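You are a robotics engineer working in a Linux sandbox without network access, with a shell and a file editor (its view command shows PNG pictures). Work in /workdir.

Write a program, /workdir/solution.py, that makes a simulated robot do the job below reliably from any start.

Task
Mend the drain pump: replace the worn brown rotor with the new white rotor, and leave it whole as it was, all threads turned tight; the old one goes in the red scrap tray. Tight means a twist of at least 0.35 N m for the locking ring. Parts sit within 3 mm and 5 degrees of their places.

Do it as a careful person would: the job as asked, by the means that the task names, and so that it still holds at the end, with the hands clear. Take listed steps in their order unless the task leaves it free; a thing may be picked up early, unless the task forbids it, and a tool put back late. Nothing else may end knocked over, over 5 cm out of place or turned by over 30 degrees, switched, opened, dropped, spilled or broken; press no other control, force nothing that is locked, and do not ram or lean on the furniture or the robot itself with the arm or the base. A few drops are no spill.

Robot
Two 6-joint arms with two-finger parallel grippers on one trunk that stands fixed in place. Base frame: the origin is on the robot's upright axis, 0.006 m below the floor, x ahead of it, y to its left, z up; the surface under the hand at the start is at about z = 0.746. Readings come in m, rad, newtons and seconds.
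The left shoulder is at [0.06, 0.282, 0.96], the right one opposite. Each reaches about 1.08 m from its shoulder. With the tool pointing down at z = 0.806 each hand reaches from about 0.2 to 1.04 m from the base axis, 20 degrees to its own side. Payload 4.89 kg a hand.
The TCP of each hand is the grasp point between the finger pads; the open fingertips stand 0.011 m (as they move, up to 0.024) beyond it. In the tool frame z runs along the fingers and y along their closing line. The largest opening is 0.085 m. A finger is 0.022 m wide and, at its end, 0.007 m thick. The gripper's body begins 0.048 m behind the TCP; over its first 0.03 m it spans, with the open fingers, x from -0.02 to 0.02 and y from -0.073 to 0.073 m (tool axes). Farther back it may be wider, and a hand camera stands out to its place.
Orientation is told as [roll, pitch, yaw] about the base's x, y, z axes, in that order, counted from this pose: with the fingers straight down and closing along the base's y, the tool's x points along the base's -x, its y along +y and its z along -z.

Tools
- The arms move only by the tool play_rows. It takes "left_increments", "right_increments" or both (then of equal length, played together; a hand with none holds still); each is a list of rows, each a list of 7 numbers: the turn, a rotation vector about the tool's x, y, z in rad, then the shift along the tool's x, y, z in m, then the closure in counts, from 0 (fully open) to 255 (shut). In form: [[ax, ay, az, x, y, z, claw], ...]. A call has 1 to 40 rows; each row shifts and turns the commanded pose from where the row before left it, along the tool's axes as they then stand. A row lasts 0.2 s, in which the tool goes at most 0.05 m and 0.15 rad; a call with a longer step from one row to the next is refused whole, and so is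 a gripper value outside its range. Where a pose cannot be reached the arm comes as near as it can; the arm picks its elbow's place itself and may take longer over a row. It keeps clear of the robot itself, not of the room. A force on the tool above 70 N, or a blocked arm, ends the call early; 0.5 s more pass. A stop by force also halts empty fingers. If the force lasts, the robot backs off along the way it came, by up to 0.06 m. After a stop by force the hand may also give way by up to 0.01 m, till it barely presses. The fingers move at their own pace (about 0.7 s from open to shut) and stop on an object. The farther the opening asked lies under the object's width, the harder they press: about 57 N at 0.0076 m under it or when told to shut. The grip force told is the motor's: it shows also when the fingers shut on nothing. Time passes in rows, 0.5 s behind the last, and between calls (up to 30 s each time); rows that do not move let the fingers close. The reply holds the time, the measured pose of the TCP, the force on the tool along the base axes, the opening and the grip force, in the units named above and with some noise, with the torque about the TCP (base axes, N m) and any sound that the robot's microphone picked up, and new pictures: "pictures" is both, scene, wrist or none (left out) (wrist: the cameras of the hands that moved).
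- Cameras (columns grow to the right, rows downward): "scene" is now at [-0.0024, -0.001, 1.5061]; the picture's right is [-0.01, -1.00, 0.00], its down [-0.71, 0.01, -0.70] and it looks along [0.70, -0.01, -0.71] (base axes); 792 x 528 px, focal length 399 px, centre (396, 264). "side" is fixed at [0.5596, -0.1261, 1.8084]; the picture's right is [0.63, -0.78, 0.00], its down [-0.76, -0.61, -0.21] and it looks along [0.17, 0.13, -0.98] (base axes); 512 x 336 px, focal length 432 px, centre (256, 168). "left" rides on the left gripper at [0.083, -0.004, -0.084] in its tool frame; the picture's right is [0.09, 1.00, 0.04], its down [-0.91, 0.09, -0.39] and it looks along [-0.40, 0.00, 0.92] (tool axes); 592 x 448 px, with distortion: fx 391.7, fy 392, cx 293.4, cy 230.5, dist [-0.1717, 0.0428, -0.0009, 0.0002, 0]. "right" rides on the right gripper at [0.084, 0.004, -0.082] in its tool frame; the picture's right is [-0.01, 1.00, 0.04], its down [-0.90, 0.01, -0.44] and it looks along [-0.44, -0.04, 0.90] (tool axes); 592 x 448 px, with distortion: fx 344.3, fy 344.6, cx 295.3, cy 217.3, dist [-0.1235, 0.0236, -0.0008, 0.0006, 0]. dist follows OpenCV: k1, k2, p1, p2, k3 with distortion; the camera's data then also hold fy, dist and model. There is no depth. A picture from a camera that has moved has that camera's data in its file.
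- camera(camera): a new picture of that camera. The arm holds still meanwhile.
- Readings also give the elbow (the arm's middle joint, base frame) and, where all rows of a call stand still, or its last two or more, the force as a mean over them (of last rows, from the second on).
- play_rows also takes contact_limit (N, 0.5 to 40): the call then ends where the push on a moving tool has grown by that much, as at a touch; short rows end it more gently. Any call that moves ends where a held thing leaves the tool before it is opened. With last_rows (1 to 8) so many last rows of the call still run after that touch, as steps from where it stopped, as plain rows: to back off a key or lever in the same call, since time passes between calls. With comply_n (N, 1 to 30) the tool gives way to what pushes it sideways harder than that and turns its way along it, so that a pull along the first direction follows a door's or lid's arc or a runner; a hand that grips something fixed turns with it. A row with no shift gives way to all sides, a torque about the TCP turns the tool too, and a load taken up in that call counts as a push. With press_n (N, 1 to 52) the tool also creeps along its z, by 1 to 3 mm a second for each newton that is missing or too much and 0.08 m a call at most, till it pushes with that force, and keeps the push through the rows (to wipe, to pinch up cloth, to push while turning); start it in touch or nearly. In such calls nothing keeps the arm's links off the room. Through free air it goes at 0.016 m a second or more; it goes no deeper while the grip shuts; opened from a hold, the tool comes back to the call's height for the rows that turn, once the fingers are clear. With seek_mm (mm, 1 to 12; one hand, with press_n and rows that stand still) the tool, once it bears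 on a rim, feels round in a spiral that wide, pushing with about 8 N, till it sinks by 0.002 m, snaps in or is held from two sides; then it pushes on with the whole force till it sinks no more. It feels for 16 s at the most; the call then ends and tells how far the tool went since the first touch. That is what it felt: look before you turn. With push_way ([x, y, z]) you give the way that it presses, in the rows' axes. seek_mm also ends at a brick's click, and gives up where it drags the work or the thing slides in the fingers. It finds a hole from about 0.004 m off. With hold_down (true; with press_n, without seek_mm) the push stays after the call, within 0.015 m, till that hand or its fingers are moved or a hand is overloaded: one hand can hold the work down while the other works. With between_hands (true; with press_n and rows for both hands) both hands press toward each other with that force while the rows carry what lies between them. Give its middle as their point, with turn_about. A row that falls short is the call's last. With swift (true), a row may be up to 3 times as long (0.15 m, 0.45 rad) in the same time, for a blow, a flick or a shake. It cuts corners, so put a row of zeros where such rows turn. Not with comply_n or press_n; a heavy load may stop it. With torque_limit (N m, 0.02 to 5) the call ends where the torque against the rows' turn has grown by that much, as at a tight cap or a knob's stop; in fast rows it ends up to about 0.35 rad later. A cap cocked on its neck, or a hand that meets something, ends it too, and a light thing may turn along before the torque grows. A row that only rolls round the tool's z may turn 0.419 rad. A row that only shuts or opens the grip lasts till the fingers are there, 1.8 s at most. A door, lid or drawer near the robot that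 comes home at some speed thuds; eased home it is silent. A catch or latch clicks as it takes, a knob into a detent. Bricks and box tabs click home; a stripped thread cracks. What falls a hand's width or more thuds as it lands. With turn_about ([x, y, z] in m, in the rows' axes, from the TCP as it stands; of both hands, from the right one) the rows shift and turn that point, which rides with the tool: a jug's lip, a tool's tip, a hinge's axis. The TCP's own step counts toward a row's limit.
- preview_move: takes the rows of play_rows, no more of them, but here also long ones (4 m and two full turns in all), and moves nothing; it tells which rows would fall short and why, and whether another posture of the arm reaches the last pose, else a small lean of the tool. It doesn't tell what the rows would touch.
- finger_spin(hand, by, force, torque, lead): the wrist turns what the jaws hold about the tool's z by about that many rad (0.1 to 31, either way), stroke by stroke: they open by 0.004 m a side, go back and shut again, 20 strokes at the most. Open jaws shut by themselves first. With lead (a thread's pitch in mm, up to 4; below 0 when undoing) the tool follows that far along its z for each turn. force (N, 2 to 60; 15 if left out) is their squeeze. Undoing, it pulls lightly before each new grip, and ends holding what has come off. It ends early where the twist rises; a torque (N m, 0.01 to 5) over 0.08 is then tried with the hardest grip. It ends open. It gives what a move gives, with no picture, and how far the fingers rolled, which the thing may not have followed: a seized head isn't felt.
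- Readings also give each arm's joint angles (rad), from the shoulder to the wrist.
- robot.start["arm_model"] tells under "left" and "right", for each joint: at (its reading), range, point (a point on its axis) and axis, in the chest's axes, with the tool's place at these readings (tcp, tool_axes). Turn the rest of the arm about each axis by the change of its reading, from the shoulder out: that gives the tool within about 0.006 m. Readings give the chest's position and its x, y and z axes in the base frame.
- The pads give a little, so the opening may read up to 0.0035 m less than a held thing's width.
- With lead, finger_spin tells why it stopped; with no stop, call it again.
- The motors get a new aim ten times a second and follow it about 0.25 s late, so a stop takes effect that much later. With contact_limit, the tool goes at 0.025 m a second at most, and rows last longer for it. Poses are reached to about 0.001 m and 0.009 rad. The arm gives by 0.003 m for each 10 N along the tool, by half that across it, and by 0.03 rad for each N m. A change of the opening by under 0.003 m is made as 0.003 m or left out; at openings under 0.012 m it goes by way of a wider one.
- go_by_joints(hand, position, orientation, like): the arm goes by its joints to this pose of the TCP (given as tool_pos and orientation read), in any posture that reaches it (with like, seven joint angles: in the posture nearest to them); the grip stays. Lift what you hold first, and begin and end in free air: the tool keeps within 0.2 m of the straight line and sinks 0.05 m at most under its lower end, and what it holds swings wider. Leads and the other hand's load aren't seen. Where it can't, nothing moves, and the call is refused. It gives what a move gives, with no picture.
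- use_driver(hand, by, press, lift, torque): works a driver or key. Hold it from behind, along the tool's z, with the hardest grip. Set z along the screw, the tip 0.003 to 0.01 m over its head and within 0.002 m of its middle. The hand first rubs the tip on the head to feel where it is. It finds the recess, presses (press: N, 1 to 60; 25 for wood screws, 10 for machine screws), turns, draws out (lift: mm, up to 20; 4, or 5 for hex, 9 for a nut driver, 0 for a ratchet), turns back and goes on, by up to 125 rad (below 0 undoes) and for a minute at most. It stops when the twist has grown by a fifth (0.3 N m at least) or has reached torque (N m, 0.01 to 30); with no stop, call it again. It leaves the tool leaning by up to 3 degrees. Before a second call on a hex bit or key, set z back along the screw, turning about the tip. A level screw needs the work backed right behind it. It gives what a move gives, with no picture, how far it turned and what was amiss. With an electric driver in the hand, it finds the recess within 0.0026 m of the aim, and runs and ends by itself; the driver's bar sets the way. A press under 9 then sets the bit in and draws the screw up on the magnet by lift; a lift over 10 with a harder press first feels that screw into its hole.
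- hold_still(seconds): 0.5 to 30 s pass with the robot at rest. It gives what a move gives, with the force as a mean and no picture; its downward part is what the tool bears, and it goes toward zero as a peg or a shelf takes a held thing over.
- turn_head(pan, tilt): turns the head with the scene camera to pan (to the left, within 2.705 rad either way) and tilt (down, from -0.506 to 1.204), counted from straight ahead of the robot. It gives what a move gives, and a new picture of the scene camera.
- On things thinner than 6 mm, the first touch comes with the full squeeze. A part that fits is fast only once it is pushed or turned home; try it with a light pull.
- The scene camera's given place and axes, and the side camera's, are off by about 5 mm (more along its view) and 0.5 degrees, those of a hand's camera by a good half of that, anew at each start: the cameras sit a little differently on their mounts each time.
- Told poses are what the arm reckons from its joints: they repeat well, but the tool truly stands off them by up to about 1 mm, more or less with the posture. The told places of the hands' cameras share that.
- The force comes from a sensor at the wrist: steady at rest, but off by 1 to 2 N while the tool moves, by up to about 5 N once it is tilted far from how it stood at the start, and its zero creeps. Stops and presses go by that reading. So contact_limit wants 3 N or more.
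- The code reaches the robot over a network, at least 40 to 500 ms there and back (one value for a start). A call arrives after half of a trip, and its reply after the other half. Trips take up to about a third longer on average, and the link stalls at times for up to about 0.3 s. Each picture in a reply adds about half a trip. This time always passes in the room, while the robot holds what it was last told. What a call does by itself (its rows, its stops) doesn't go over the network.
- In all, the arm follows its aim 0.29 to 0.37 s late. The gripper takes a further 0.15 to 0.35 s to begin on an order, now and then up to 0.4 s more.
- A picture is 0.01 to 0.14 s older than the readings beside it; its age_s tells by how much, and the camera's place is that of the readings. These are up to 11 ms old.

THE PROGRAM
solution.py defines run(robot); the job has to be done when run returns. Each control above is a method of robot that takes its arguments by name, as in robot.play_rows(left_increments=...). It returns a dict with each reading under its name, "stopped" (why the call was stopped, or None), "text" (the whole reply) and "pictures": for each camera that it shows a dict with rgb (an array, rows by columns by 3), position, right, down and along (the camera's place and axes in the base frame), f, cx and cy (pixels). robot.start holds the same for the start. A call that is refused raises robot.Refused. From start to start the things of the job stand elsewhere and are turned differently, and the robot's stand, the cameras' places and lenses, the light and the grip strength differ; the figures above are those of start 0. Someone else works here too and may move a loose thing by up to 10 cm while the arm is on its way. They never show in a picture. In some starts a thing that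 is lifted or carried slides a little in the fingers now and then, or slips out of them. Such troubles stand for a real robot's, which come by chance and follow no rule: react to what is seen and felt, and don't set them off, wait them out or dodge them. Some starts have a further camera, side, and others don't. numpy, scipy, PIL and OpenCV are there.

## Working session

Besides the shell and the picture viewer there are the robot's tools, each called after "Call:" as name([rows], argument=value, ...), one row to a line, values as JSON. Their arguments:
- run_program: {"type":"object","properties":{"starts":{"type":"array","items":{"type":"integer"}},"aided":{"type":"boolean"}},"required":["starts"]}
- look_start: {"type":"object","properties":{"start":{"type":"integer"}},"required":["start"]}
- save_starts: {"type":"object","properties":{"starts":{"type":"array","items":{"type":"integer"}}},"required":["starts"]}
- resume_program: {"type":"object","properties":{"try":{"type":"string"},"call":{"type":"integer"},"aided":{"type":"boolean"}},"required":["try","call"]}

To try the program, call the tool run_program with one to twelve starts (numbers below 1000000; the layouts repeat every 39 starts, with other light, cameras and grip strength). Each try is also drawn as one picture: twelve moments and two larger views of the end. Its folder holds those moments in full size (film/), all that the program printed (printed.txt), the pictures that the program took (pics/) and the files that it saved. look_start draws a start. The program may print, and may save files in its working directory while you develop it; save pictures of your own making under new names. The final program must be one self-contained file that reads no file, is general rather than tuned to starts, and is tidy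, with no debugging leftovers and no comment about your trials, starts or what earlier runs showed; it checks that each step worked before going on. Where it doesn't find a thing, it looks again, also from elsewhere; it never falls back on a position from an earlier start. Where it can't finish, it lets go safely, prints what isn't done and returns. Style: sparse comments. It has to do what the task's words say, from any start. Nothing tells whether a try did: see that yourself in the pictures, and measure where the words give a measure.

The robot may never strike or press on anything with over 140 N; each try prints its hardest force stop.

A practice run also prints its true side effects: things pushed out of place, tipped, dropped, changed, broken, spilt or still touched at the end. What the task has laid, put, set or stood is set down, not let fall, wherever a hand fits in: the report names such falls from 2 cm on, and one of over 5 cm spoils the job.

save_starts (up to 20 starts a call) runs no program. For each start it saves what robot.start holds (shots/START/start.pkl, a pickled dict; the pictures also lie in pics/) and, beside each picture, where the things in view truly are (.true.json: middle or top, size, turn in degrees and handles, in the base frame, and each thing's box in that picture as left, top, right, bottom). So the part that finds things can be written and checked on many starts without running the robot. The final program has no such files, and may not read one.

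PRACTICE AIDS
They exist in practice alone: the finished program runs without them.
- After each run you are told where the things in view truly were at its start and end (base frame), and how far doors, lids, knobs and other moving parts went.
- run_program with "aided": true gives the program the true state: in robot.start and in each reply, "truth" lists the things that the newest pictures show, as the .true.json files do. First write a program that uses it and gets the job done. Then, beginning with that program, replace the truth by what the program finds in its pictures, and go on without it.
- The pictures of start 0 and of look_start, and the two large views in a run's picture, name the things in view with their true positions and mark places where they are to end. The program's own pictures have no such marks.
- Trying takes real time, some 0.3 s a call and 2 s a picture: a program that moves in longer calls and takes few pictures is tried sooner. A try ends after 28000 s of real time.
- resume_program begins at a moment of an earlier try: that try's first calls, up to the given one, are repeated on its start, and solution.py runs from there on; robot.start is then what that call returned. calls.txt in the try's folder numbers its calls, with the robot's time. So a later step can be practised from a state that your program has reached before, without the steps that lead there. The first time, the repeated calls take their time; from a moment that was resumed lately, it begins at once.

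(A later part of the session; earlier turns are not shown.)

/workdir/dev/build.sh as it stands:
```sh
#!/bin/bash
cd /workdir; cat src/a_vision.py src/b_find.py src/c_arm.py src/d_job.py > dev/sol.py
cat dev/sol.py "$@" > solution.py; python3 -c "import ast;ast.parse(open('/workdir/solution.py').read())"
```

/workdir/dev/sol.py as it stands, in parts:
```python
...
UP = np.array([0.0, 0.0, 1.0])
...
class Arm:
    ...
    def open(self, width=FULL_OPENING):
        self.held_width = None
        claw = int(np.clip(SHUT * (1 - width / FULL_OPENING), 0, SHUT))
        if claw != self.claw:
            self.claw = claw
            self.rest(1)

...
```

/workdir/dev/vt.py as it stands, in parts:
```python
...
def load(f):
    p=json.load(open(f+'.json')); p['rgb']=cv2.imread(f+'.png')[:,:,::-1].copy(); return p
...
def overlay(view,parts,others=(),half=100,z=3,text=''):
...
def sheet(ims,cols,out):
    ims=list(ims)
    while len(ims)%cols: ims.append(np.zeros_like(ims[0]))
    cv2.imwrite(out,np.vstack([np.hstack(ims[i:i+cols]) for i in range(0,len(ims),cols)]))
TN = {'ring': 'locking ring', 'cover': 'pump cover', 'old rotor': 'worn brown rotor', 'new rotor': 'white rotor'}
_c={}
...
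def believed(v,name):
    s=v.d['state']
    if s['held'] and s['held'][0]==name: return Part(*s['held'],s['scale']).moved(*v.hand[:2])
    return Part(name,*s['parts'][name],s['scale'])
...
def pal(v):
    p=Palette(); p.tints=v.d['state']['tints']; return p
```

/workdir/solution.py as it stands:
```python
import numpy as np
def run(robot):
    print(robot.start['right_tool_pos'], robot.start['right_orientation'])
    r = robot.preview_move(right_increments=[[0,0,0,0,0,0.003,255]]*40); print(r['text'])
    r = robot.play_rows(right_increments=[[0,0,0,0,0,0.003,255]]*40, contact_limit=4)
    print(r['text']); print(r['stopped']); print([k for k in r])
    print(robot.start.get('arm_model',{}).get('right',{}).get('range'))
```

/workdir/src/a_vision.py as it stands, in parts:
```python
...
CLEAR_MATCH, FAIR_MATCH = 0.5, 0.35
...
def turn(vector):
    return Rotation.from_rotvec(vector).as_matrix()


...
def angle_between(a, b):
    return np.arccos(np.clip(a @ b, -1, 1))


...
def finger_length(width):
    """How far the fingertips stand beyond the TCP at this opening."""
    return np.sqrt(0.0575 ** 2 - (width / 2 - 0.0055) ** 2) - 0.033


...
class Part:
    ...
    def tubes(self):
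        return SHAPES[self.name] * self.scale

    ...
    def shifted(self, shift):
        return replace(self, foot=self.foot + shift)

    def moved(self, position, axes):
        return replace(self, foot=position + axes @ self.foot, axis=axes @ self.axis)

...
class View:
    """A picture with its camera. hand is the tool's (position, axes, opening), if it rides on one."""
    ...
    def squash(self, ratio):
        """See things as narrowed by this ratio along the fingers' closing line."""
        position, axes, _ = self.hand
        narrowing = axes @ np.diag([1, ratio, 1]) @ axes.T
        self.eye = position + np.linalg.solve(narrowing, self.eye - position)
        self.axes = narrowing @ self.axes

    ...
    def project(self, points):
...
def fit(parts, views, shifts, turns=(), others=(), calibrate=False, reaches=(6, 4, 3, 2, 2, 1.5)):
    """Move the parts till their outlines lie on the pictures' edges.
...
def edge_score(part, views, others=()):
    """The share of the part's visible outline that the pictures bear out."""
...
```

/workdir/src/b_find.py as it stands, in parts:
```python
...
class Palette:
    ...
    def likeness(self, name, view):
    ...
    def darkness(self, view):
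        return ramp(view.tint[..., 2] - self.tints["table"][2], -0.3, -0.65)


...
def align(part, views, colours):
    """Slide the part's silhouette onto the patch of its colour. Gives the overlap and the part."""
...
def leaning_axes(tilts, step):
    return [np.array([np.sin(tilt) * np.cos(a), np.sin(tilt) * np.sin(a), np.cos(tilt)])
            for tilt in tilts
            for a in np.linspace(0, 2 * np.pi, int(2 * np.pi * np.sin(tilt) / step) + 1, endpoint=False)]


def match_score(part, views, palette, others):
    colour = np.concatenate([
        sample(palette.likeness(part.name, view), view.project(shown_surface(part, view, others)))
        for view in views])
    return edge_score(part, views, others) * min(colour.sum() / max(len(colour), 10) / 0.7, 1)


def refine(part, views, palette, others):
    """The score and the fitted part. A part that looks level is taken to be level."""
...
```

View /workdir/tmp/o.png

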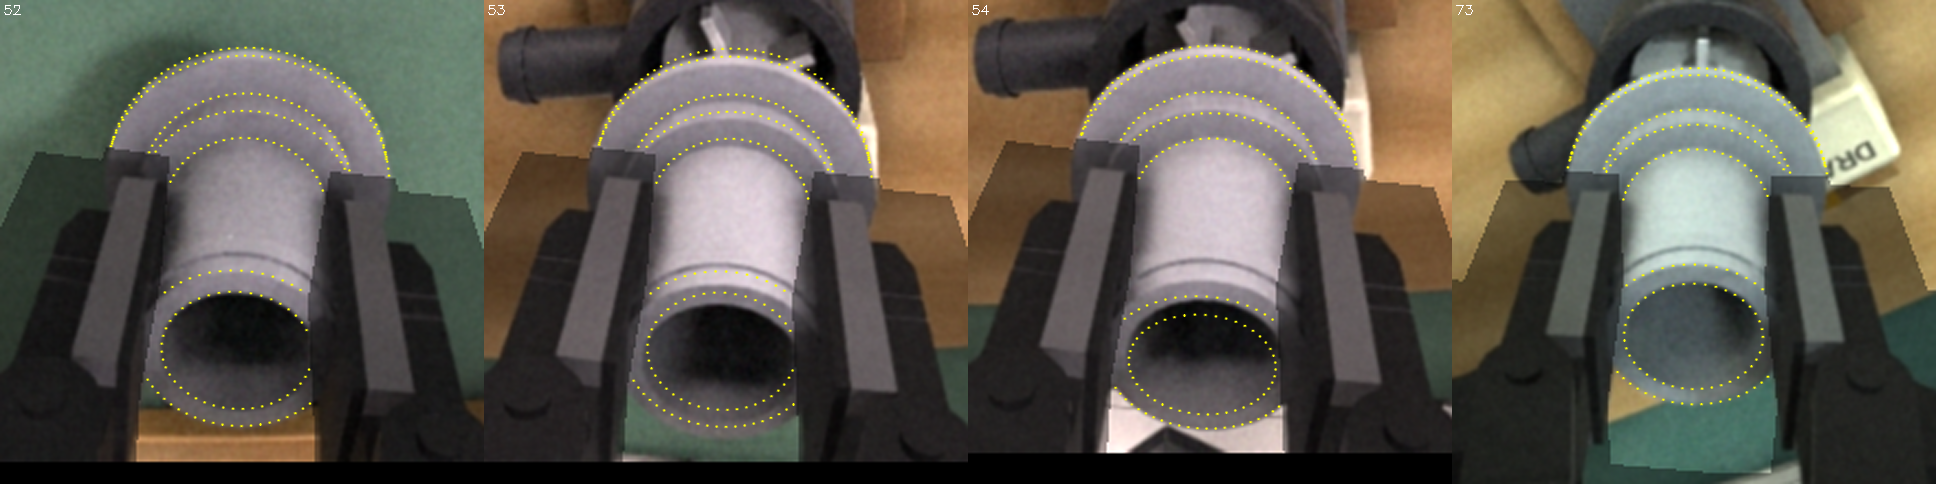

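```bash
cd /workdir/dev && cat >> vt.py <<'E'
def lv(f):
    d=pickle.load(open(f,'rb')); p=dict(d['pic']); p['rgb']=cv2.imdecode(p['rgb'],1)
    v=View(p,d['hand'],d['mount'],d['cast']); v.d=d; v.raw=p['rgb']; return v
def rv(run,n): return lv(f'/workdir/runs/{run}/v{n:03d}.pkl')
def who(f): return pickle.load(open(f,'rb'))['who']
E
cat > ../tmp/u4.py <<'E'
from vt import *
import glob
def in_hand(expected, view, palette):
    position, axes, width = view.hand
    x, y, z = axes.T
    pads = position + z * (finger_length(width) - 0.007)
    shifts, turns = [0.003 * x, 0.0007 * y, 0.003 * z], [0.01 * x, 0.1 * y]
    results = []
    for swings in ((0,), (-0.17, 0.17), (-0.34, 0.34), (-0.51, 0.51)):
        for swing in swings:
            for slide in SL:
                guess = expected.shifted(-pads).moved(pads + axes @ slide, turn(swing * y))
                guess, = fit([guess], [view], shifts, reaches=(6, 4))
                seen, = fit([guess], [view], shifts, turns, reaches=(5, 3, 2, 2, 1.5))
                results.append((match_score(seen, [view], palette, ()), seen))
        score, seen = max(results, key=lambda result: result[0])
        if score > CLEAR_MATCH and angle_between(seen.axis, expected.axis) < swings[-1] + 0.04: break
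    return score, seen, len(results)
SL=[(a*.001,0,b*.001) for a,b in [(0,0),(0,-3),(0,3),(0,-6),(0,6),(0,-9),(0,9),(-3,0),(3,0),(-6,0),(6,0)]]
rng=np.random.default_rng(int(sys.argv[1]))
fs=[f for f in sorted(glob.glob('/workdir/runs/01[34]*/v*.pkl')) if who(f)[0]=='check_hold'][int(sys.argv[1])::2]
for f in fs:
    v=lv(f); e=believed(v,v.d['state']['held'][0]); P=pal(v)
    if e.name=='cover': v.squash(np.clip(0.01 + v.hand[2] / 2 / e.tubes[-1, 1], 0.9, 1))
    t0=time.time(); s0,b,n=in_hand(e,v,P); out=f"{f[14:]} {e.name} {s0:.2f} n{n} moved {np.linalg.norm(b.foot-e.foot)*1000:.1f} {np.degrees(angle_between(b.axis,e.axis)):.1f} t{time.time()-t0:.1f} |"
    pos,R,w=v.hand; pads=pos+R[:,2]*(finger_length(w)-.007)
    for k in range(3):
        sl=rng.uniform(-1,1,3)*[.006,0,.008]*([0,0,1],[1,0,.5],[.4,0,.5])[k]; sw=rng.uniform(-.4,.4)*(k==2)
        g=b.shifted(-pads).moved(pads+R@sl,turn(sw*R[:,1]))
        s,p,n=in_hand(g,v,P); err=np.linalg.norm(p.foot-b.foot)*1000; a=np.degrees(angle_between(p.axis,b.axis))
        out+=f" {s:.2f} {err:.1f} {a:.1f} n{n}{' BAD' if err>1.2 or a>1.5 else ''} |"
    print(out,flush=True)
E
./build.sh dev/debug.py; (OMP_NUM_THREADS=1 ./py ../tmp/u4.py 0 > ../tmp/o0.txt & OMP_NUM_THREADS=1 ./py ../tmp/u4.py 1 > ../tmp/o1.txt; wait); cat ../tmp/o0.txt ../tmp/o1.txt | sort
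```

```text
013_start0/v016.pkl ring 0.72 n11 moved 0.6 0.3 t0.3 | 0.72 0.0 0.0 n11 | 0.72 0.0 0.0 n11 | 0.73 0.0 0.1 n77 |
013_start0/v017.pkl ring 0.68 n11 moved 0.6 0.2 t0.3 | 0.68 0.0 0.0 n11 | 0.68 0.1 0.1 n11 | 0.68 0.1 0.0 n11 |
013_start0/v025.pkl cover 0.71 n11 moved 1.5 0.2 t0.5 | 0.71 0.1 0.1 n11 | 0.71 0.0 0.0 n11 | 0.71 0.1 0.1 n33 |
013_start0/v026.pkl cover 0.81 n11 moved 1.2 0.5 t0.5 | 0.81 0.0 0.1 n11 | 0.81 0.0 0.1 n11 | 0.81 0.0 0.1 n77 |
013_start0/v038.pkl old rotor 0.62 n11 moved 1.2 0.1 t0.2 | 0.62 2.0 1.3 n11 BAD | 0.62 1.0 0.7 n11 | 0.51 6.0 6.8 n11 BAD |
013_start0/v039.pkl old rotor 0.64 n33 moved 1.7 3.0 t0.6 | 0.66 1.6 1.2 n11 BAD | 0.65 1.5 1.1 n11 BAD | 0.65 1.2 0.8 n55 |
013_start0/v053.pkl new rotor 0.79 n11 moved 0.6 0.2 t0.3 | 0.80 0.3 0.2 n11 | 0.80 0.1 0.2 n11 | 0.80 0.2 0.2 n33 |
013_start0/v055.pkl new rotor 0.80 n11 moved 1.2 0.6 t0.4 | 0.79 0.1 0.1 n11 | 0.79 0.0 0.1 n11 | 0.79 0.1 0.1 n33 |
013_start0/v056.pkl new rotor 0.80 n11 moved 1.7 0.9 t0.3 | 0.80 0.0 0.1 n11 | 0.80 0.1 0.1 n11 | 0.77 7.2 12.6 n33 BAD |
013_start0/v061.pkl new rotor 0.81 n11 moved 0.2 0.2 t0.3 | 0.82 0.3 0.1 n11 | 0.82 0.4 0.1 n11 | 0.82 0.5 0.2 n11 |
013_start0/v062.pkl new rotor 0.65 n11 moved 0.9 0.7 t0.3 | 0.64 0.5 0.2 n11 | 0.65 0.0 0.0 n11 | 0.64 0.3 0.2 n55 |
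013_start0/v072.pkl cover 0.84 n11 moved 0.4 0.0 t0.5 | 0.84 0.0 0.0 n11 | 0.84 0.0 0.0 n11 | 0.84 0.0 0.0 n11 |
013_start0/v073.pkl cover 0.70 n11 moved 0.2 0.2 t0.5 | 0.70 0.0 0.1 n11 | 0.70 0.1 0.1 n11 | 0.70 0.2 0.1 n55 |
013_start0/v080.pkl ring 0.72 n11 moved 0.4 0.0 t0.3 | 0.72 0.0 0.0 n11 | 0.72 0.0 0.0 n11 | 0.72 0.1 0.0 n55 |
013_start0/v081.pkl ring 0.71 n11 moved 0.4 0.1 t0.3 | 0.71 0.2 0.1 n11 | 0.72 0.2 0.1 n11 | 0.71 0.0 0.0 n55 |
013_start19/v016.pkl ring 0.86 n11 moved 0.7 0.2 t0.3 | 0.86 0.1 0.0 n11 | 0.86 0.1 0.0 n11 | 0.86 0.0 0.0 n33 |
013_start19/v017.pkl ring 0.84 n11 moved 0.5 0.1 t0.3 | 0.84 0.0 0.0 n11 | 0.84 0.0 0.0 n11 | 0.84 0.1 0.1 n55 |
013_start19/v025.pkl cover 0.76 n11 moved 1.0 0.1 t0.4 | 0.75 0.0 0.0 n11 | 0.76 0.0 0.0 n11 | 0.63 6.0 12.5 n11 BAD |
013_start19/v026.pkl cover 0.66 n11 moved 1.6 0.4 t0.5 | 0.67 0.1 0.2 n11 | 0.67 0.2 0.2 n11 | 0.62 6.8 18.9 n11 BAD |
013_start19/v038.pkl old rotor 0.69 n11 moved 1.6 0.9 t0.2 | 0.70 0.7 0.2 n11 | 0.69 0.3 0.1 n11 | 0.69 0.4 0.2 n11 |
013_start19/v039.pkl old rotor 0.69 n11 moved 0.9 0.3 t0.2 | 0.68 0.4 0.2 n11 | 0.68 0.3 0.1 n11 | 0.66 1.8 1.9 n11 BAD |
013_start19/v053.pkl new rotor 0.85 n11 moved 0.6 1.0 t0.3 | 0.86 0.1 0.3 n11 | 0.86 0.1 0.3 n11 | 0.86 0.2 0.3 n33 |
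013_start19/v054.pkl new rotor 0.68 n33 moved 1.1 3.2 t1.0 | 0.68 0.5 0.2 n11 | 0.67 0.5 0.2 n11 | 0.63 8.1 15.8 n11 BAD |
013_start19/v056.pkl new rotor 0.86 n33 moved 1.3 3.0 t1.0 | 0.84 0.7 0.2 n11 | 0.85 0.4 0.1 n11 | 0.75 8.2 15.5 n11 BAD |
013_start19/v057.pkl new rotor 0.84 n11 moved 2.1 1.5 t0.3 | 0.85 0.2 0.1 n11 | 0.85 0.1 0.1 n11 | 0.85 0.1 0.1 n33 |
013_start19/v062.pkl new rotor 0.83 n11 moved 0.8 0.8 t0.3 | 0.82 0.1 0.1 n11 | 0.82 0.6 0.2 n11 | 0.84 1.0 0.7 n33 |
013_start19/v063.pkl new rotor 0.70 n55 moved 7.2 12.4 t1.7 | 0.71 1.7 2.4 n33 BAD | 0.74 3.2 4.9 n33 BAD | 0.53 10.0 16.5 n11 BAD |
014_start1/v016.pkl ring 0.61 n11 moved 0.6 0.4 t0.3 | 0.62 0.0 0.2 n11 | 0.62 0.0 0.2 n11 | 0.62 0.0 0.2 n55 |
014_start1/v017.pkl ring 0.70 n11 moved 0.2 0.1 t0.3 | 0.70 0.0 0.0 n11 | 0.70 0.0 0.1 n11 | 0.70 0.1 0.0 n33 |
014_start1/v025.pkl cover 0.73 n11 moved 0.4 0.1 t0.5 | 0.73 0.2 0.1 n11 | 0.73 0.0 0.0 n11 | 0.73 0.2 0.1 n33 |
014_start1/v026.pkl cover 0.82 n11 moved 0.1 0.3 t0.5 | 0.82 0.0 0.0 n11 | 0.82 0.0 0.0 n11 | 0.82 0.0 0.0 n11 |
014_start1/v035.pkl old rotor 0.73 n11 moved 1.6 0.5 t0.2 | 0.73 0.1 0.2 n11 | 0.73 0.5 0.3 n11 | 0.73 0.2 0.2 n33 |
014_start1/v036.pkl old rotor 0.67 n11 moved 0.4 0.1 t0.2 | 0.67 0.6 0.2 n11 | 0.67 0.6 0.2 n11 | 0.67 0.6 0.3 n55 |
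014_start1/v044.pkl new rotor 0.79 n11 moved 1.2 0.3 t0.3 | 0.79 0.2 0.2 n11 | 0.79 0.2 0.1 n11 | 0.79 0.3 0.2 n33 |
014_start1/v045.pkl new rotor 0.55 n11 moved 1.4 0.4 t0.4 | 0.55 0.2 0.1 n11 | 0.55 0.3 0.1 n11 | 0.56 0.4 0.3 n33 |
014_start1/v052.pkl cover 0.75 n11 moved 0.3 0.1 t0.5 | 0.75 0.0 0.0 n11 | 0.75 0.0 0.0 n11 | 0.70 1.9 6.1 n11 BAD |
014_start1/v053.pkl cover 0.60 n11 moved 2.3 0.1 t0.5 | 0.60 0.1 0.1 n11 | 0.61 2.6 1.4 n11 BAD | 0.51 8.1 13.4 n11 BAD |
014_start1/v054.pkl cover 0.71 n11 moved 0.7 1.1 t0.5 | 0.71 0.0 0.0 n11 | 0.71 0.0 0.0 n11 | 0.61 6.1 16.5 n11 BAD |
014_start1/v055.pkl cover 0.65 n33 moved 0.7 1.1 t1.5 | 0.64 0.3 1.1 n11 | 0.64 0.3 1.1 n11 | 0.65 0.4 1.2 n55 |
014_start1/v123.pkl cover 0.34 n77 moved 10.9 21.1 t3.4 | 0.37 3.4 21.0 n77 BAD | 0.37 3.1 20.3 n77 BAD | 0.36 0.6 3.0 n77 BAD |
014_start1/v124.pkl cover 0.38 n77 moved 0.3 0.6 t3.3 | 0.38 0.3 0.2 n77 | 0.38 0.1 0.1 n77 | 0.39 0.1 0.2 n77 |
014_start1/v129.pkl cover 0.74 n11 moved 0.8 0.1 t0.5 | 0.74 0.0 0.0 n11 | 0.74 0.0 0.0 n11 | 0.63 5.8 10.6 n33 BAD |
014_start1/v130.pkl cover 0.74 n11 moved 0.3 0.1 t0.5 | 0.74 0.0 0.0 n11 | 0.74 0.1 0.0 n11 | 0.59 5.0 11.0 n11 BAD |
014_start1/v131.pkl cover 0.65 n11 moved 0.8 0.3 t0.5 | 0.66 0.1 0.1 n11 | 0.66 0.0 0.1 n11 | 0.58 7.0 11.6 n33 BAD |
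014_start13/v016.pkl ring 0.56 n11 moved 0.8 1.5 t0.3 | 0.56 0.0 0.2 n11 | 0.56 0.0 0.2 n11 | 0.56 0.0 0.2 n77 |
014_start13/v017.pkl ring 0.81 n11 moved 0.3 0.2 t0.3 | 0.81 0.0 0.1 n11 | 0.81 0.0 0.1 n11 | 0.81 0.0 0.1 n55 |
014_start13/v025.pkl cover 0.86 n11 moved 0.9 0.2 t0.5 | 0.86 0.0 0.1 n11 | 0.86 0.0 0.1 n11 | 0.86 0.0 0.1 n55 |
014_start13/v026.pkl cover 0.86 n11 moved 0.1 0.2 t0.5 | 0.87 0.1 0.1 n11 | 0.87 0.0 0.0 n11 | 0.87 0.0 0.0 n55 |
014_start13/v037.pkl old rotor 0.77 n11 moved 1.3 0.3 t0.2 | 0.78 0.0 0.1 n11 | 0.78 0.1 0.1 n11 | 0.77 2.0 3.0 n33 BAD |
014_start13/v038.pkl old rotor 0.79 n11 moved 0.4 0.2 t0.2 | 0.79 0.1 0.1 n11 | 0.79 0.3 0.2 n11 | 0.80 0.3 0.2 n55 |
014_start13/v046.pkl new rotor 0.81 n11 moved 0.7 0.4 t0.3 | 0.82 0.5 0.2 n11 | 0.82 0.6 0.2 n11 | 0.82 0.6 0.3 n33 |
014_start13/v047.pkl new rotor 0.62 n11 moved 0.5 0.2 t0.4 | 0.65 0.4 0.5 n11 | 0.65 0.3 0.5 n11 | 0.66 0.7 1.1 n33 |
014_start13/v054.pkl cover 0.89 n11 moved 0.4 0.2 t0.5 | 0.89 0.0 0.1 n11 | 0.89 0.0 0.1 n11 | 0.54 4.2 20.8 n11 BAD |
014_start13/v055.pkl cover 0.83 n11 moved 0.3 0.1 t0.5 | 0.83 0.0 0.0 n11 | 0.83 0.0 0.0 n11 | 0.81 0.6 0.4 n77 |
014_start13/v062.pkl ring 0.84 n11 moved 0.3 0.2 t0.3 | 0.84 0.0 0.1 n11 | 0.84 0.0 0.1 n11 | 0.84 0.0 0.1 n55 |
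014_start13/v063.pkl ring 0.79 n11 moved 0.2 0.0 t0.3 | 0.79 0.0 0.0 n11 | 0.79 0.1 0.0 n11 | 0.79 0.2 0.0 n55 |
014_start18/v016.pkl ring 0.70 n11 moved 0.8 0.9 t0.3 | 0.71 0.0 0.2 n11 | 0.71 0.0 0.2 n11 | 0.71 0.1 0.2 n33 |
014_start18/v017.pkl ring 0.82 n11 moved 0.2 0.2 t0.3 | 0.82 0.0 0.1 n11 | 0.82 0.1 0.1 n11 | 0.82 0.0 0.1 n11 |
014_start18/v025.pkl cover 0.84 n11 moved 1.0 0.0 t0.5 | 0.84 0.0 0.0 n11 | 0.84 0.0 0.0 n11 | 0.84 0.0 0.0 n33 |
014_start18/v026.pkl cover 0.83 n11 moved 0.7 0.3 t0.5 | 0.84 0.1 0.1 n11 | 0.83 0.0 0.1 n11 | 0.50 4.5 22.0 n11 BAD |
014_start18/v035.pkl old rotor 0.74 n11 moved 2.1 0.4 t0.2 | 0.74 0.0 0.0 n11 | 0.73 0.2 0.1 n11 | 0.74 0.1 0.1 n33 |
014_start18/v036.pkl old rotor 0.77 n11 moved 0.5 0.1 t0.2 | 0.78 0.1 0.0 n11 | 0.78 0.0 0.0 n11 | 0.78 0.1 0.1 n33 |
014_start18/v044.pkl new rotor 0.77 n11 moved 0.7 0.3 t0.4 | 0.77 0.0 0.0 n11 | 0.77 0.0 0.0 n11 | 0.77 0.0 0.1 n55 |
014_start18/v045.pkl new rotor 0.58 n11 moved 0.6 0.5 t0.3 | 0.58 0.0 0.0 n11 | 0.57 0.2 0.1 n11 | 0.57 0.3 0.1 n77 |
014_start18/v052.pkl cover 0.76 n11 moved 0.7 0.3 t0.5 | 0.76 0.0 0.1 n11 | 0.76 0.0 0.1 n11 | 0.68 2.7 5.5 n33 BAD |
014_start18/v053.pkl cover 0.81 n11 moved 0.2 0.1 t0.5 | 0.81 0.0 0.0 n11 | 0.81 0.0 0.0 n11 | 0.81 0.0 0.0 n33 |
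014_start18/v058.pkl cover 0.81 n11 moved 0.7 0.1 t0.5 | 0.82 0.0 0.0 n11 | 0.81 0.0 0.0 n11 | 0.73 2.1 6.1 n33 BAD |
014_start18/v059.pkl cover 0.82 n11 moved 0.3 0.0 t0.5 | 0.82 0.0 0.0 n11 | 0.82 0.0 0.0 n11 | 0.82 0.0 0.0 n11 |
014_start18/v064.pkl cover 0.79 n11 moved 0.4 0.1 t0.5 | 0.79 0.0 0.0 n11 | 0.78 0.1 0.1 n11 | 0.66 1.3 8.8 n11 BAD |
014_start18/v065.pkl cover 0.79 n11 moved 0.8 0.1 t0.5 | 0.79 0.0 0.0 n11 | 0.79 0.0 0.0 n11 | 0.66 1.2 8.6 n33 BAD |
014_start18/v072.pkl ring 0.83 n11 moved 0.2 0.1 t0.3 | 0.83 0.1 0.1 n11 | 0.84 0.1 0.1 n11 | 0.83 0.1 0.1 n33 |
014_start18/v073.pkl ring 0.79 n11 moved 0.7 0.1 t0.3 | 0.79 0.0 0.1 n11 | 0.79 0.0 0.1 n11 | 0.80 0.0 0.1 n33 |
014_start18/v081.pkl ring 0.78 n33 moved 0.4 3.6 t0.9 | 0.81 0.2 0.4 n11 | 0.81 0.1 0.4 n11 | 0.81 0.1 0.4 n33 |
014_start18/v082.pkl ring 0.79 n11 moved 0.9 0.5 t0.3 | 0.79 0.0 0.2 n11 | 0.79 0.0 0.2 n11 | 0.80 0.1 0.2 n55 |
014_start19/v016.pkl ring 0.86 n11 moved 0.3 0.2 t0.3 | 0.86 0.0 0.0 n11 | 0.86 0.0 0.0 n11 | 0.86 0.0 0.0 n33 |
014_start19/v017.pkl ring 0.85 n11 moved 0.3 0.2 t0.3 | 0.85 0.0 0.0 n11 | 0.85 0.0 0.0 n11 | 0.85 0.1 0.1 n33 |
014_start19/v025.pkl cover 0.70 n11 moved 0.7 0.1 t0.5 | 0.71 0.1 0.1 n11 | 0.71 0.0 0.1 n11 | 0.58 6.6 18.3 n11 BAD |
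014_start19/v026.pkl cover 0.67 n11 moved 0.8 0.3 t0.5 | 0.67 0.1 0.2 n11 | 0.67 0.1 0.2 n11 | 0.67 2.4 8.0 n33 BAD |
014_start19/v035.pkl old rotor 0.77 n11 moved 2.1 0.5 t0.2 | 0.78 0.2 0.1 n11 | 0.78 0.3 0.1 n11 | 0.77 0.0 0.0 n33 |
014_start19/v036.pkl old rotor 0.77 n11 moved 0.3 0.1 t0.2 | 0.78 0.1 0.0 n11 | 0.78 0.1 0.0 n11 | 0.78 0.3 0.1 n11 |
014_start19/v044.pkl new rotor 0.83 n11 moved 1.1 0.3 t0.4 | 0.84 0.1 0.2 n11 | 0.84 0.1 0.2 n11 | 0.84 0.1 0.2 n33 |
014_start19/v045.pkl new rotor 0.64 n11 moved 0.7 0.7 t0.4 | 0.66 0.5 0.3 n11 | 0.64 0.4 0.2 n11 | 0.60 3.3 5.9 n33 BAD |
014_start19/v052.pkl cover 0.81 n11 moved 0.6 0.0 t0.5 | 0.81 0.0 0.0 n11 | 0.81 0.1 0.1 n11 | 0.67 3.0 9.8 n11 BAD |
014_start19/v053.pkl cover 0.78 n11 moved 0.8 0.1 t0.5 | 0.78 0.0 0.0 n11 | 0.78 0.0 0.0 n11 | 0.78 0.0 0.0 n33 |
014_start19/v060.pkl ring 0.81 n11 moved 0.4 0.1 t0.3 | 0.81 0.0 0.0 n11 | 0.81 0.0 0.0 n11 | 0.81 0.0 0.0 n55 |
014_start19/v061.pkl ring 0.80 n11 moved 3.8 0.3 t0.3 | 0.80 0.1 0.1 n11 | 0.80 0.1 0.1 n11 | 0.80 0.2 0.1 n11 |
014_start32/v016.pkl ring 0.82 n11 moved 0.7 0.4 t0.3 | 0.82 0.0 0.1 n11 | 0.82 0.0 0.1 n11 | 0.82 0.1 0.1 n33 |
014_start32/v017.pkl ring 0.81 n11 moved 0.3 0.1 t0.3 | 0.81 0.0 0.0 n11 | 0.81 0.0 0.0 n11 | 0.81 0.0 0.0 n11 |
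014_start32/v025.pkl cover 0.72 n11 moved 0.6 0.0 t0.5 | 0.72 0.0 0.0 n11 | 0.72 0.0 0.0 n11 | 0.73 4.9 3.4 n33 BAD |
014_start32/v026.pkl cover 0.56 n11 moved 0.3 0.1 t0.5 | 0.57 0.1 0.1 n11 | 0.56 0.0 0.0 n11 | 0.51 2.2 5.6 n55 BAD |
014_start32/v037.pkl old rotor 0.83 n11 moved 0.8 0.1 t0.2 | 0.83 0.0 0.0 n11 | 0.83 0.0 0.0 n11 | 0.82 0.1 0.1 n33 |
014_start32/v038.pkl old rotor 0.76 n11 moved 0.3 0.2 t0.2 | 0.77 0.1 0.1 n11 | 0.77 0.1 0.1 n11 | 0.77 0.1 0.0 n33 |
014_start32/v047.pkl new rotor 0.74 n11 moved 2.5 1.6 t0.3 | 0.74 0.1 0.0 n11 | 0.71 0.0 0.0 n11 | 0.62 2.1 4.0 n33 BAD |
014_start32/v048.pkl new rotor 0.59 n11 moved 0.3 0.6 t0.3 | 0.59 0.2 0.1 n11 | 0.57 1.2 0.4 n11 BAD | 0.69 9.2 15.6 n11 BAD |
014_start32/v053.pkl new rotor 0.81 n11 moved 1.1 0.3 t0.4 | 0.81 0.4 0.1 n11 | 0.81 0.6 0.2 n11 | 0.81 0.3 0.1 n33 |
014_start32/v054.pkl new rotor 0.63 n11 moved 0.6 0.2 t0.4 | 0.64 0.7 0.6 n11 | 0.64 0.0 0.1 n11 | 0.66 7.3 13.0 n11 BAD |
014_start32/v061.pkl cover 0.62 n11 moved 0.6 0.4 t0.5 | 0.62 0.0 0.0 n11 | 0.62 0.0 0.0 n11 | 0.52 2.5 5.8 n33 BAD |
014_start32/v062.pkl cover 0.71 n11 moved 0.3 0.4 t0.5 | 0.72 0.2 0.2 n11 | 0.72 0.1 0.1 n11 | 0.65 1.8 6.0 n33 BAD |
014_start32/v069.pkl ring 0.79 n11 moved 0.3 0.2 t0.3 | 0.79 0.0 0.0 n11 | 0.79 0.0 0.0 n11 | 0.79 0.0 0.0 n33 |
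014_start32/v070.pkl ring 0.78 n11 moved 0.3 0.1 t0.3 | 0.78 0.1 0.0 n11 | 0.78 0.1 0.1 n11 | 0.78 0.1 0.0 n33 |
014_start36/v016.pkl ring 0.78 n11 moved 4.2 0.1 t0.3 | 0.78 0.0 0.1 n11 | 0.78 0.0 0.1 n11 | 0.78 0.0 0.0 n33 |
014_start36/v017.pkl ring 0.80 n33 moved 7.9 6.5 t0.8 | 0.80 0.0 0.1 n11 | 0.80 0.1 0.1 n11 | 0.80 0.1 0.1 n55 |
```

```bash
cd /workdir/dev && cat > ../tmp/u5.py <<'E'
from vt import *
import glob
# housing fit on views of the open pump
ims=[]
for run in sorted(glob.glob('/workdir/runs/01[34]*')):
    fs=sorted(glob.glob(run+'/v*.pkl')); ds=[pickle.load(open(f,'rb')) for f in fs]
    i=0
    while i<len(fs)-1:
        d=ds[i]; s=d['state']
        if d['who'][:3]==['look','examine','locate'] and ds[i+1]['who'][:3]==d['who'][:3]:
            vs=[lv(fs[i]),lv(fs[i+1])]; i+=1
            c=d['truth'].get('pump cover')
            h=Part('housing',s['origin'],UP,s['scale'])
            if np.linalg.norm(vs[0].project(h.foot)-vs[0].centre)<80 and (not c or np.linalg.norm(np.array(c['centre'])-s['origin'])>.05):
                oth=[Part(n,*p,s['scale']) for n,p in s['parts'].items()]
                out=''
                for off in ([0,0,0],[.003,0,0],[0,-.003,0],[-.002,.002,0],[.005,.003,0]):
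                    p,=fit([h.shifted(np.array(off))],vs,0.005*np.eye(3)[:2],(),oth,reaches=(12,8,6,4,3,2,2,1.5))
                    out+=f" {((p.foot-h.foot)*1000).round(1)[:2]} {edge_score(p,vs,oth):.2f}"
                q,=fit([h],vs,0.005*np.eye(3),(),oth)
                print(run[14:],i,out,((q.foot-h.foot)*1000).round(1))
                ims.append(overlay(vs[1],[q],oth,half=80,z=2.2))
        i+=1
sheet(ims[:10],5,'/workdir/tmp/o.png')
E
./py ../tmp/u5.py
```

```text
013_start0 30  [0.1 0.1] 0.58 [0.1 0.1] 0.58 [0.1 0.1] 0.58 [0.1 0.1] 0.58 [4.9 2.6] 0.18 [0.1 0.1 0.2]
013_start0 63  [-0.1  0.2] 0.57 [-0.1  0.2] 0.56 [-0.1  0.2] 0.56 [-0.1  0.2] 0.56 [3.8 4.6] 0.22 [-0.   0.2 -0.1]
013_start19 30  [-0.   0.1] 0.69 [-0.   0.1] 0.69 [-0.   0.1] 0.69 [-0.   0.1] 0.69 [4.1 3. ] 0.21 [-0.   0.1  0. ]
014_start1 30  [-0.1 -0.4] 0.50 [-0.1 -0.4] 0.50 [-0.1 -0.4] 0.50 [-0.1 -0.4] 0.50 [3.3 3.2] 0.19 [-0.1 -0.4  0. ]
014_start1 46  [-0.1 -0.2] 0.52 [-0.1 -0.2] 0.52 [-0.1 -0.2] 0.52 [-0.1 -0.2] 0.52 [3.8 4. ] 0.21 [-0.  -0.2 -0.2]
014_start13 30  [ 0.2 -0.2] 0.76 [ 0.2 -0.2] 0.76 [ 0.2 -0.2] 0.76 [ 0.2 -0.2] 0.76 [4.6 2.4] 0.26 [ 0.2 -0.2 -0.1]
014_start13 48  [ 0.2 -0.1] 0.77 [ 0.2 -0.1] 0.77 [ 0.2 -0.1] 0.77 [ 0.2 -0.1] 0.77 [5.  2.5] 0.24 [ 0.2 -0.1  0.1]
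014_start18 30  [ 0.3 -0.1] 0.69 [ 0.3 -0.1] 0.69 [ 0.3 -0.1] 0.69 [ 0.3 -0.1] 0.69 [5.2 1.3] 0.26 [ 0.3 -0.1 -0. ]
014_start18 46  [ 0.  -0.1] 0.70 [ 0.  -0.1] 0.70 [ 0.  -0.1] 0.70 [ 0.  -0.1] 0.70 [4.5 2. ] 0.22 [-0.  -0.1  0.1]
014_start19 30  [-0.2 -0. ] 0.69 [-0.2 -0. ] 0.69 [-0.2 -0. ] 0.69 [-0.2 -0. ] 0.69 [3.9 2.6] 0.25 [-0.1 -0.1 -0.3]
014_start19 46  [-0.2  0.1] 0.65 [-0.2  0.1] 0.65 [-0.2  0.1] 0.65 [-0.2  0.1] 0.65 [4.1 2.4] 0.25 [-0.  -0.  -0.5]
014_start32 30  [-0.2  0.2] 0.69 [-0.2  0.1] 0.69 [-0.2  0.1] 0.69 [-0.2  0.2] 0.69 [3.4 3.8] 0.22 [-0.2  0.1 -0.2]
014_start32 55  [-0.3  0. ] 0.66 [-0.3  0. ] 0.66 [-0.3  0. ] 0.66 [-0.3  0.1] 0.66 [3.5 3.8] 0.21 [-0.2 -0.1 -0.5]
```

View /workdir/tmp/o.png

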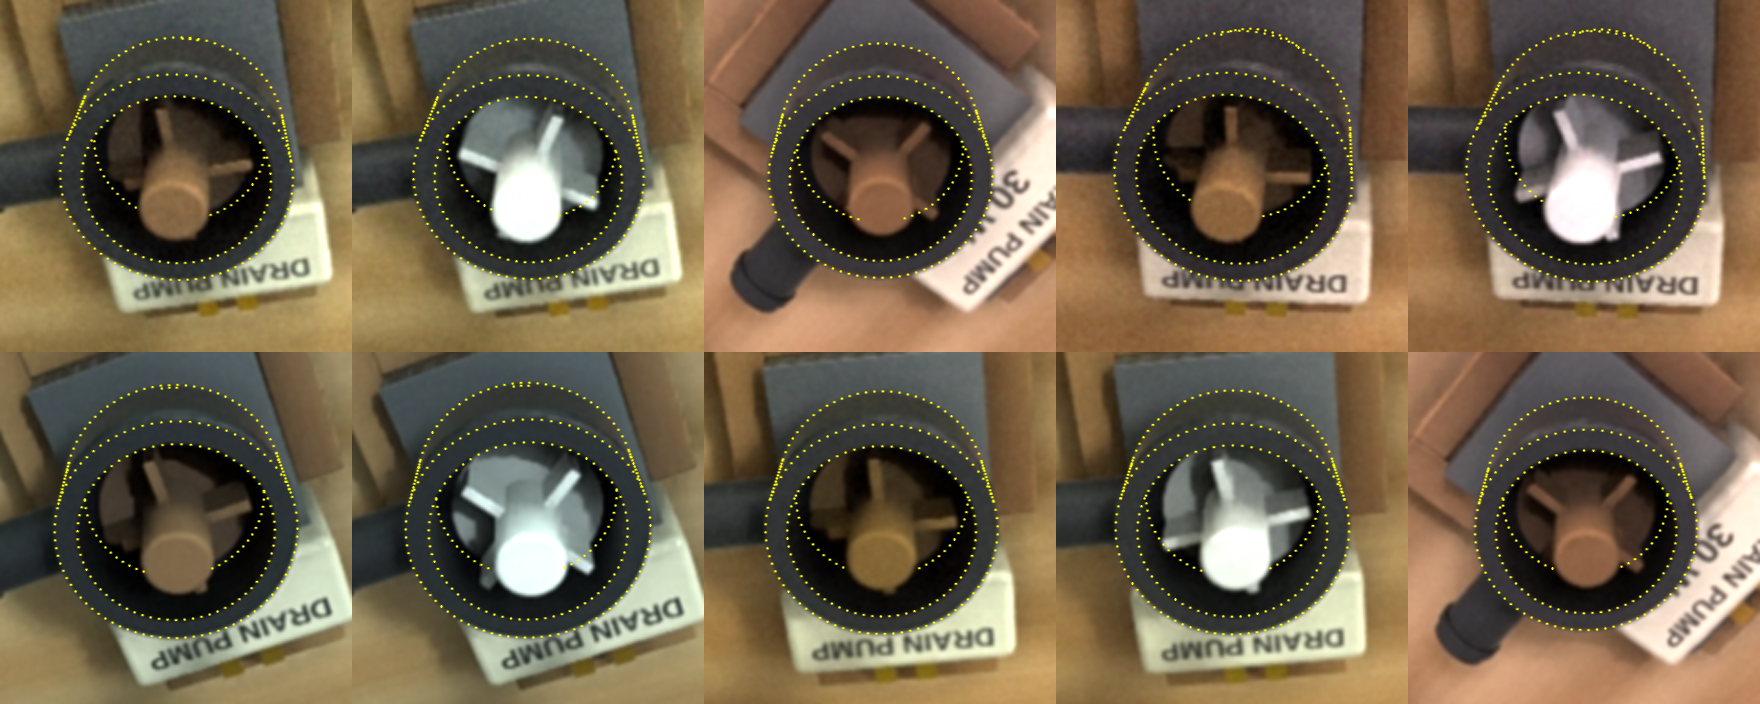

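```bash
cd /workdir && cat > tmp/exp3.py <<'E'
import numpy as np
def run(robot):
    side='right' if robot.start['right_width']<0.07 else 'left'
    def go(a,n=1,**k): return robot.play_rows(**{side+'_increments':[[0,0,a,0,0,0,255]]*n}, **k)
    def T(): 
        rs=[go(0) for _ in range(3)]
        return f"{np.mean([r[side+'_ft_torque'][2] for r in rs]):.2f}"
    def yaw():
        t={t['name']:t.get('yaw') for t in robot.camera(camera=side)['truth']}
        return t.get('locking ring'),t.get('pump motor'),t.get('pump work board')
    print('start',T(),yaw())
    print('loosen',[(go(-0.035),T())[1] for i in range(10)],yaw())
    print('tighten',[(go(0.035),T())[1] for i in range(14)],yaw())
    print('more',[(go(0.05),T())[1] for i in range(6)],yaw())
    print('pressed',[(go(0.05,press_n=15),T())[1] for i in range(4)],yaw())
E
cp tmp/exp3.py solution.py
```

```text
(no output)
```

Call:
resume_program(try="014_start18", call=327, aided=true)

```text
start 18: the program ran to its end; ended at 814 s after 144 calls; force stops 0; side effects: pump ring is still touched; picture: runs/017_start18/film.png
truly, at the start (base frame, m): white rotor middle [0.786, -0.283, 0.762], turned 132.0 degrees; pump cover middle [0.753, -0.082, 0.85], turned -50.0 degrees; locking ring middle [0.753, -0.082, 0.834], turned -50.0 degrees; red scrap tray top [0.669, 0.05, 0.762], turned 130.0 degrees; red scrap tray middle [0.669, 0.05, 0.771], turned 130.0 degrees; long silver link middle [0.564, 0.325, 0.759], turned -147.0 degrees; pump motor middle [0.774, -0.077, 0.796], turned -50.0 degrees; pump work board middle [0.783, -0.056, 0.762], turned -50.0 degrees
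truly, at the end (base frame, m): white rotor middle [0.753, -0.081, 0.817], turned 137.0 degrees; pump cover middle [0.753, -0.081, 0.849], turned -66.0 degrees; locking ring middle [0.753, -0.081, 0.834], turned -74.0 degrees; worn brown rotor middle [0.706, 0.068, 0.791], turned -54.0 degrees; red scrap tray top [0.71, 0.069, 0.762], turned 113.0 degrees; pump motor middle [0.774, -0.083, 0.796], turned -67.0 degrees; pump work board middle [0.789, -0.065, 0.762], turned -67.0 degrees; red scrap tray middle [0.71, 0.069, 0.771], turned 113.0 degrees; drain pump leaflet middle [0.937, 0.169, 0.879], turned -52.0 degrees; long silver link middle [0.564, 0.325, 0.759], turned -147.0 degrees
start 0.39 (-50.0, -52.0, -51.0)
loosen ['-0.06', '-0.68', '-0.45', '-0.32', '-0.19', '-0.10', '-0.07', '-0.05', '-0.03', '-0.02'] (-30.0, -51.0, -51.0)
tighten ['0.00', '0.05', '0.08', '0.10', '0.13', '0.18', '0.30', '0.38', '0.50', '0.57', '0.63', '0.65', '0.55', '0.86'] (-56.0, -55.0, -54.0)
more ['0.60', '0.60', '0.53', '0.65', '0.86', '0.99'] (-72.0, -67.0, -66.0)
pressed ['1.24', '1.08', '0.89', '0.64'] (-74.0, -67.0, -67.0)
```

```bash
cd /workdir/dev && cat > ../tmp/u6.py <<'E'
from vt import *
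ims=[]
for run,n,name in (('014_start18',74,'ring'),('014_start1',56,'cover')):
    vs=[rv(run,n),rv(run,n+1)]; s=vs[0].d['state']; e=believed(vs[0],name); P=pal(vs[0])
    oth=[Part('housing',s['origin'],UP,s['scale'])]+[Part(m,*p,s['scale']) for m,p in s['parts'].items() if m!=name]
    print({k:(t['centre'],t['tilt']) for k,t in vs[0].d['truth'].items() if k in (TN[name],'white rotor','pump motor')}, e.middle)
    colours = [(P.likeness(name, view), P.darkness(view)) for view in vs]
    res=[]
    for ax in leaning_axes([0,0.2],0.2):
        o,p=align(replace(e,foot=e.middle-ax*e.length/2,axis=ax),vs,colours)
        sc,q=refine(p,vs,P,oth); sc2,q2=refine(q,vs,P,oth); res.append((sc2,q2))
        print(ax.round(2),round(o,2),p.middle,round(sc,2),round(sc2,2),q2.middle,np.degrees([q.tilt,q2.tilt]).round(1))
    q=max(res,key=lambda r:r[0])[1]
    ims+=[overlay(v,[q],oth,half=110,z=2) for v in vs]
sheet(ims,4,'/workdir/tmp/o.png')
E
./py ../tmp/u6.py
```

```text
{'white rotor': ([0.752, -0.081, 0.817], 0), 'locking ring': ([0.755, -0.078, 0.839], 14), 'pump motor': ([0.773, -0.076, 0.796], 0)} [ 0.7513 -0.0809  0.8424]
[0. 0. 1.] 0.67 [ 0.7548 -0.0778  0.8388] 0.81 0.81 [ 0.7542 -0.0777  0.84  ] [14.6 14.7]
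[0.2  0.   0.98] 0.71 [ 0.7548 -0.0778  0.8388] 0.81 0.81 [ 0.7542 -0.0777  0.84  ] [14.7 14.7]
[0.12 0.16 0.98] 0.72 [ 0.7548 -0.0778  0.8388] 0.81 0.81 [ 0.7542 -0.0777  0.84  ] [14.7 14.7]
[-0.04  0.19  0.98] 0.67 [ 0.7548 -0.0778  0.8388] 0.81 0.81 [ 0.7542 -0.0777  0.84  ] [14.7 14.7]
[-0.18  0.09  0.98] 0.64 [ 0.7548 -0.0778  0.8388] 0.55 0.55 [ 0.7545 -0.0776  0.8365] [16.9 18.7]
[-0.18 -0.09  0.98] 0.63 [ 0.7548 -0.0778  0.8388] 0.51 0.53 [ 0.7541 -0.0776  0.8384] [17.1 19.3]
[-0.04 -0.19  0.98] 0.64 [ 0.7548 -0.0778  0.8388] 0.48 0.52 [ 0.7541 -0.0776  0.8384] [15.8 18.8]
[ 0.12 -0.16  0.98] 0.67 [ 0.7548 -0.0778  0.8388] 0.78 0.81 [ 0.7542 -0.0777  0.84  ] [14.  14.7]
{'white rotor': ([0.851, -0.019, 0.813], 0), 'pump cover': ([0.852, -0.019, 0.846], 0), 'pump motor': ([0.872, -0.014, 0.792], 0)} [ 0.8463 -0.0231  0.8484]
[0. 0. 1.] 0.66 [ 0.8492 -0.0241  0.8278] 0.15 0.17 [ 0.8473 -0.0232  0.8304] [4.8 6. ]
[0.2  0.   0.98] 0.67 [ 0.8511 -0.0252  0.8202] 0.17 0.18 [ 0.8536 -0.0258  0.8162] [12.1 12.7]
[0.12 0.16 0.98] 0.65 [ 0.8549 -0.0146  0.7855] 0.17 0.25 [ 0.8486 -0.0168  0.7897] [13.3 17.5]
[-0.04  0.19  0.98] 0.66 [ 0.8438 -0.0221  0.8413] 0.12 0.11 [ 0.8462 -0.0216  0.8369] [8.5 8.6]
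[-0.18  0.09  0.98] 0.64 [ 0.8421 -0.0231  0.8456] 0.14 0.15 [ 0.8429 -0.0214  0.8438] [10.2 11.4]
[-0.18 -0.09  0.98] 0.64 [ 0.8372 -0.0156  0.8605] 0.17 0.17 [ 0.8371 -0.016   0.8625] [14.2 15. ]
[-0.04 -0.19  0.98] 0.66 [ 0.8483 -0.0227  0.8003] 0.16 0.19 [ 0.8473 -0.022   0.8058] [7. 0.]
[ 0.12 -0.16  0.98] 0.67 [ 0.8532 -0.0252  0.8211] 0.14 0.13 [ 0.8516 -0.0249  0.8209] [15.8 18.4]
```

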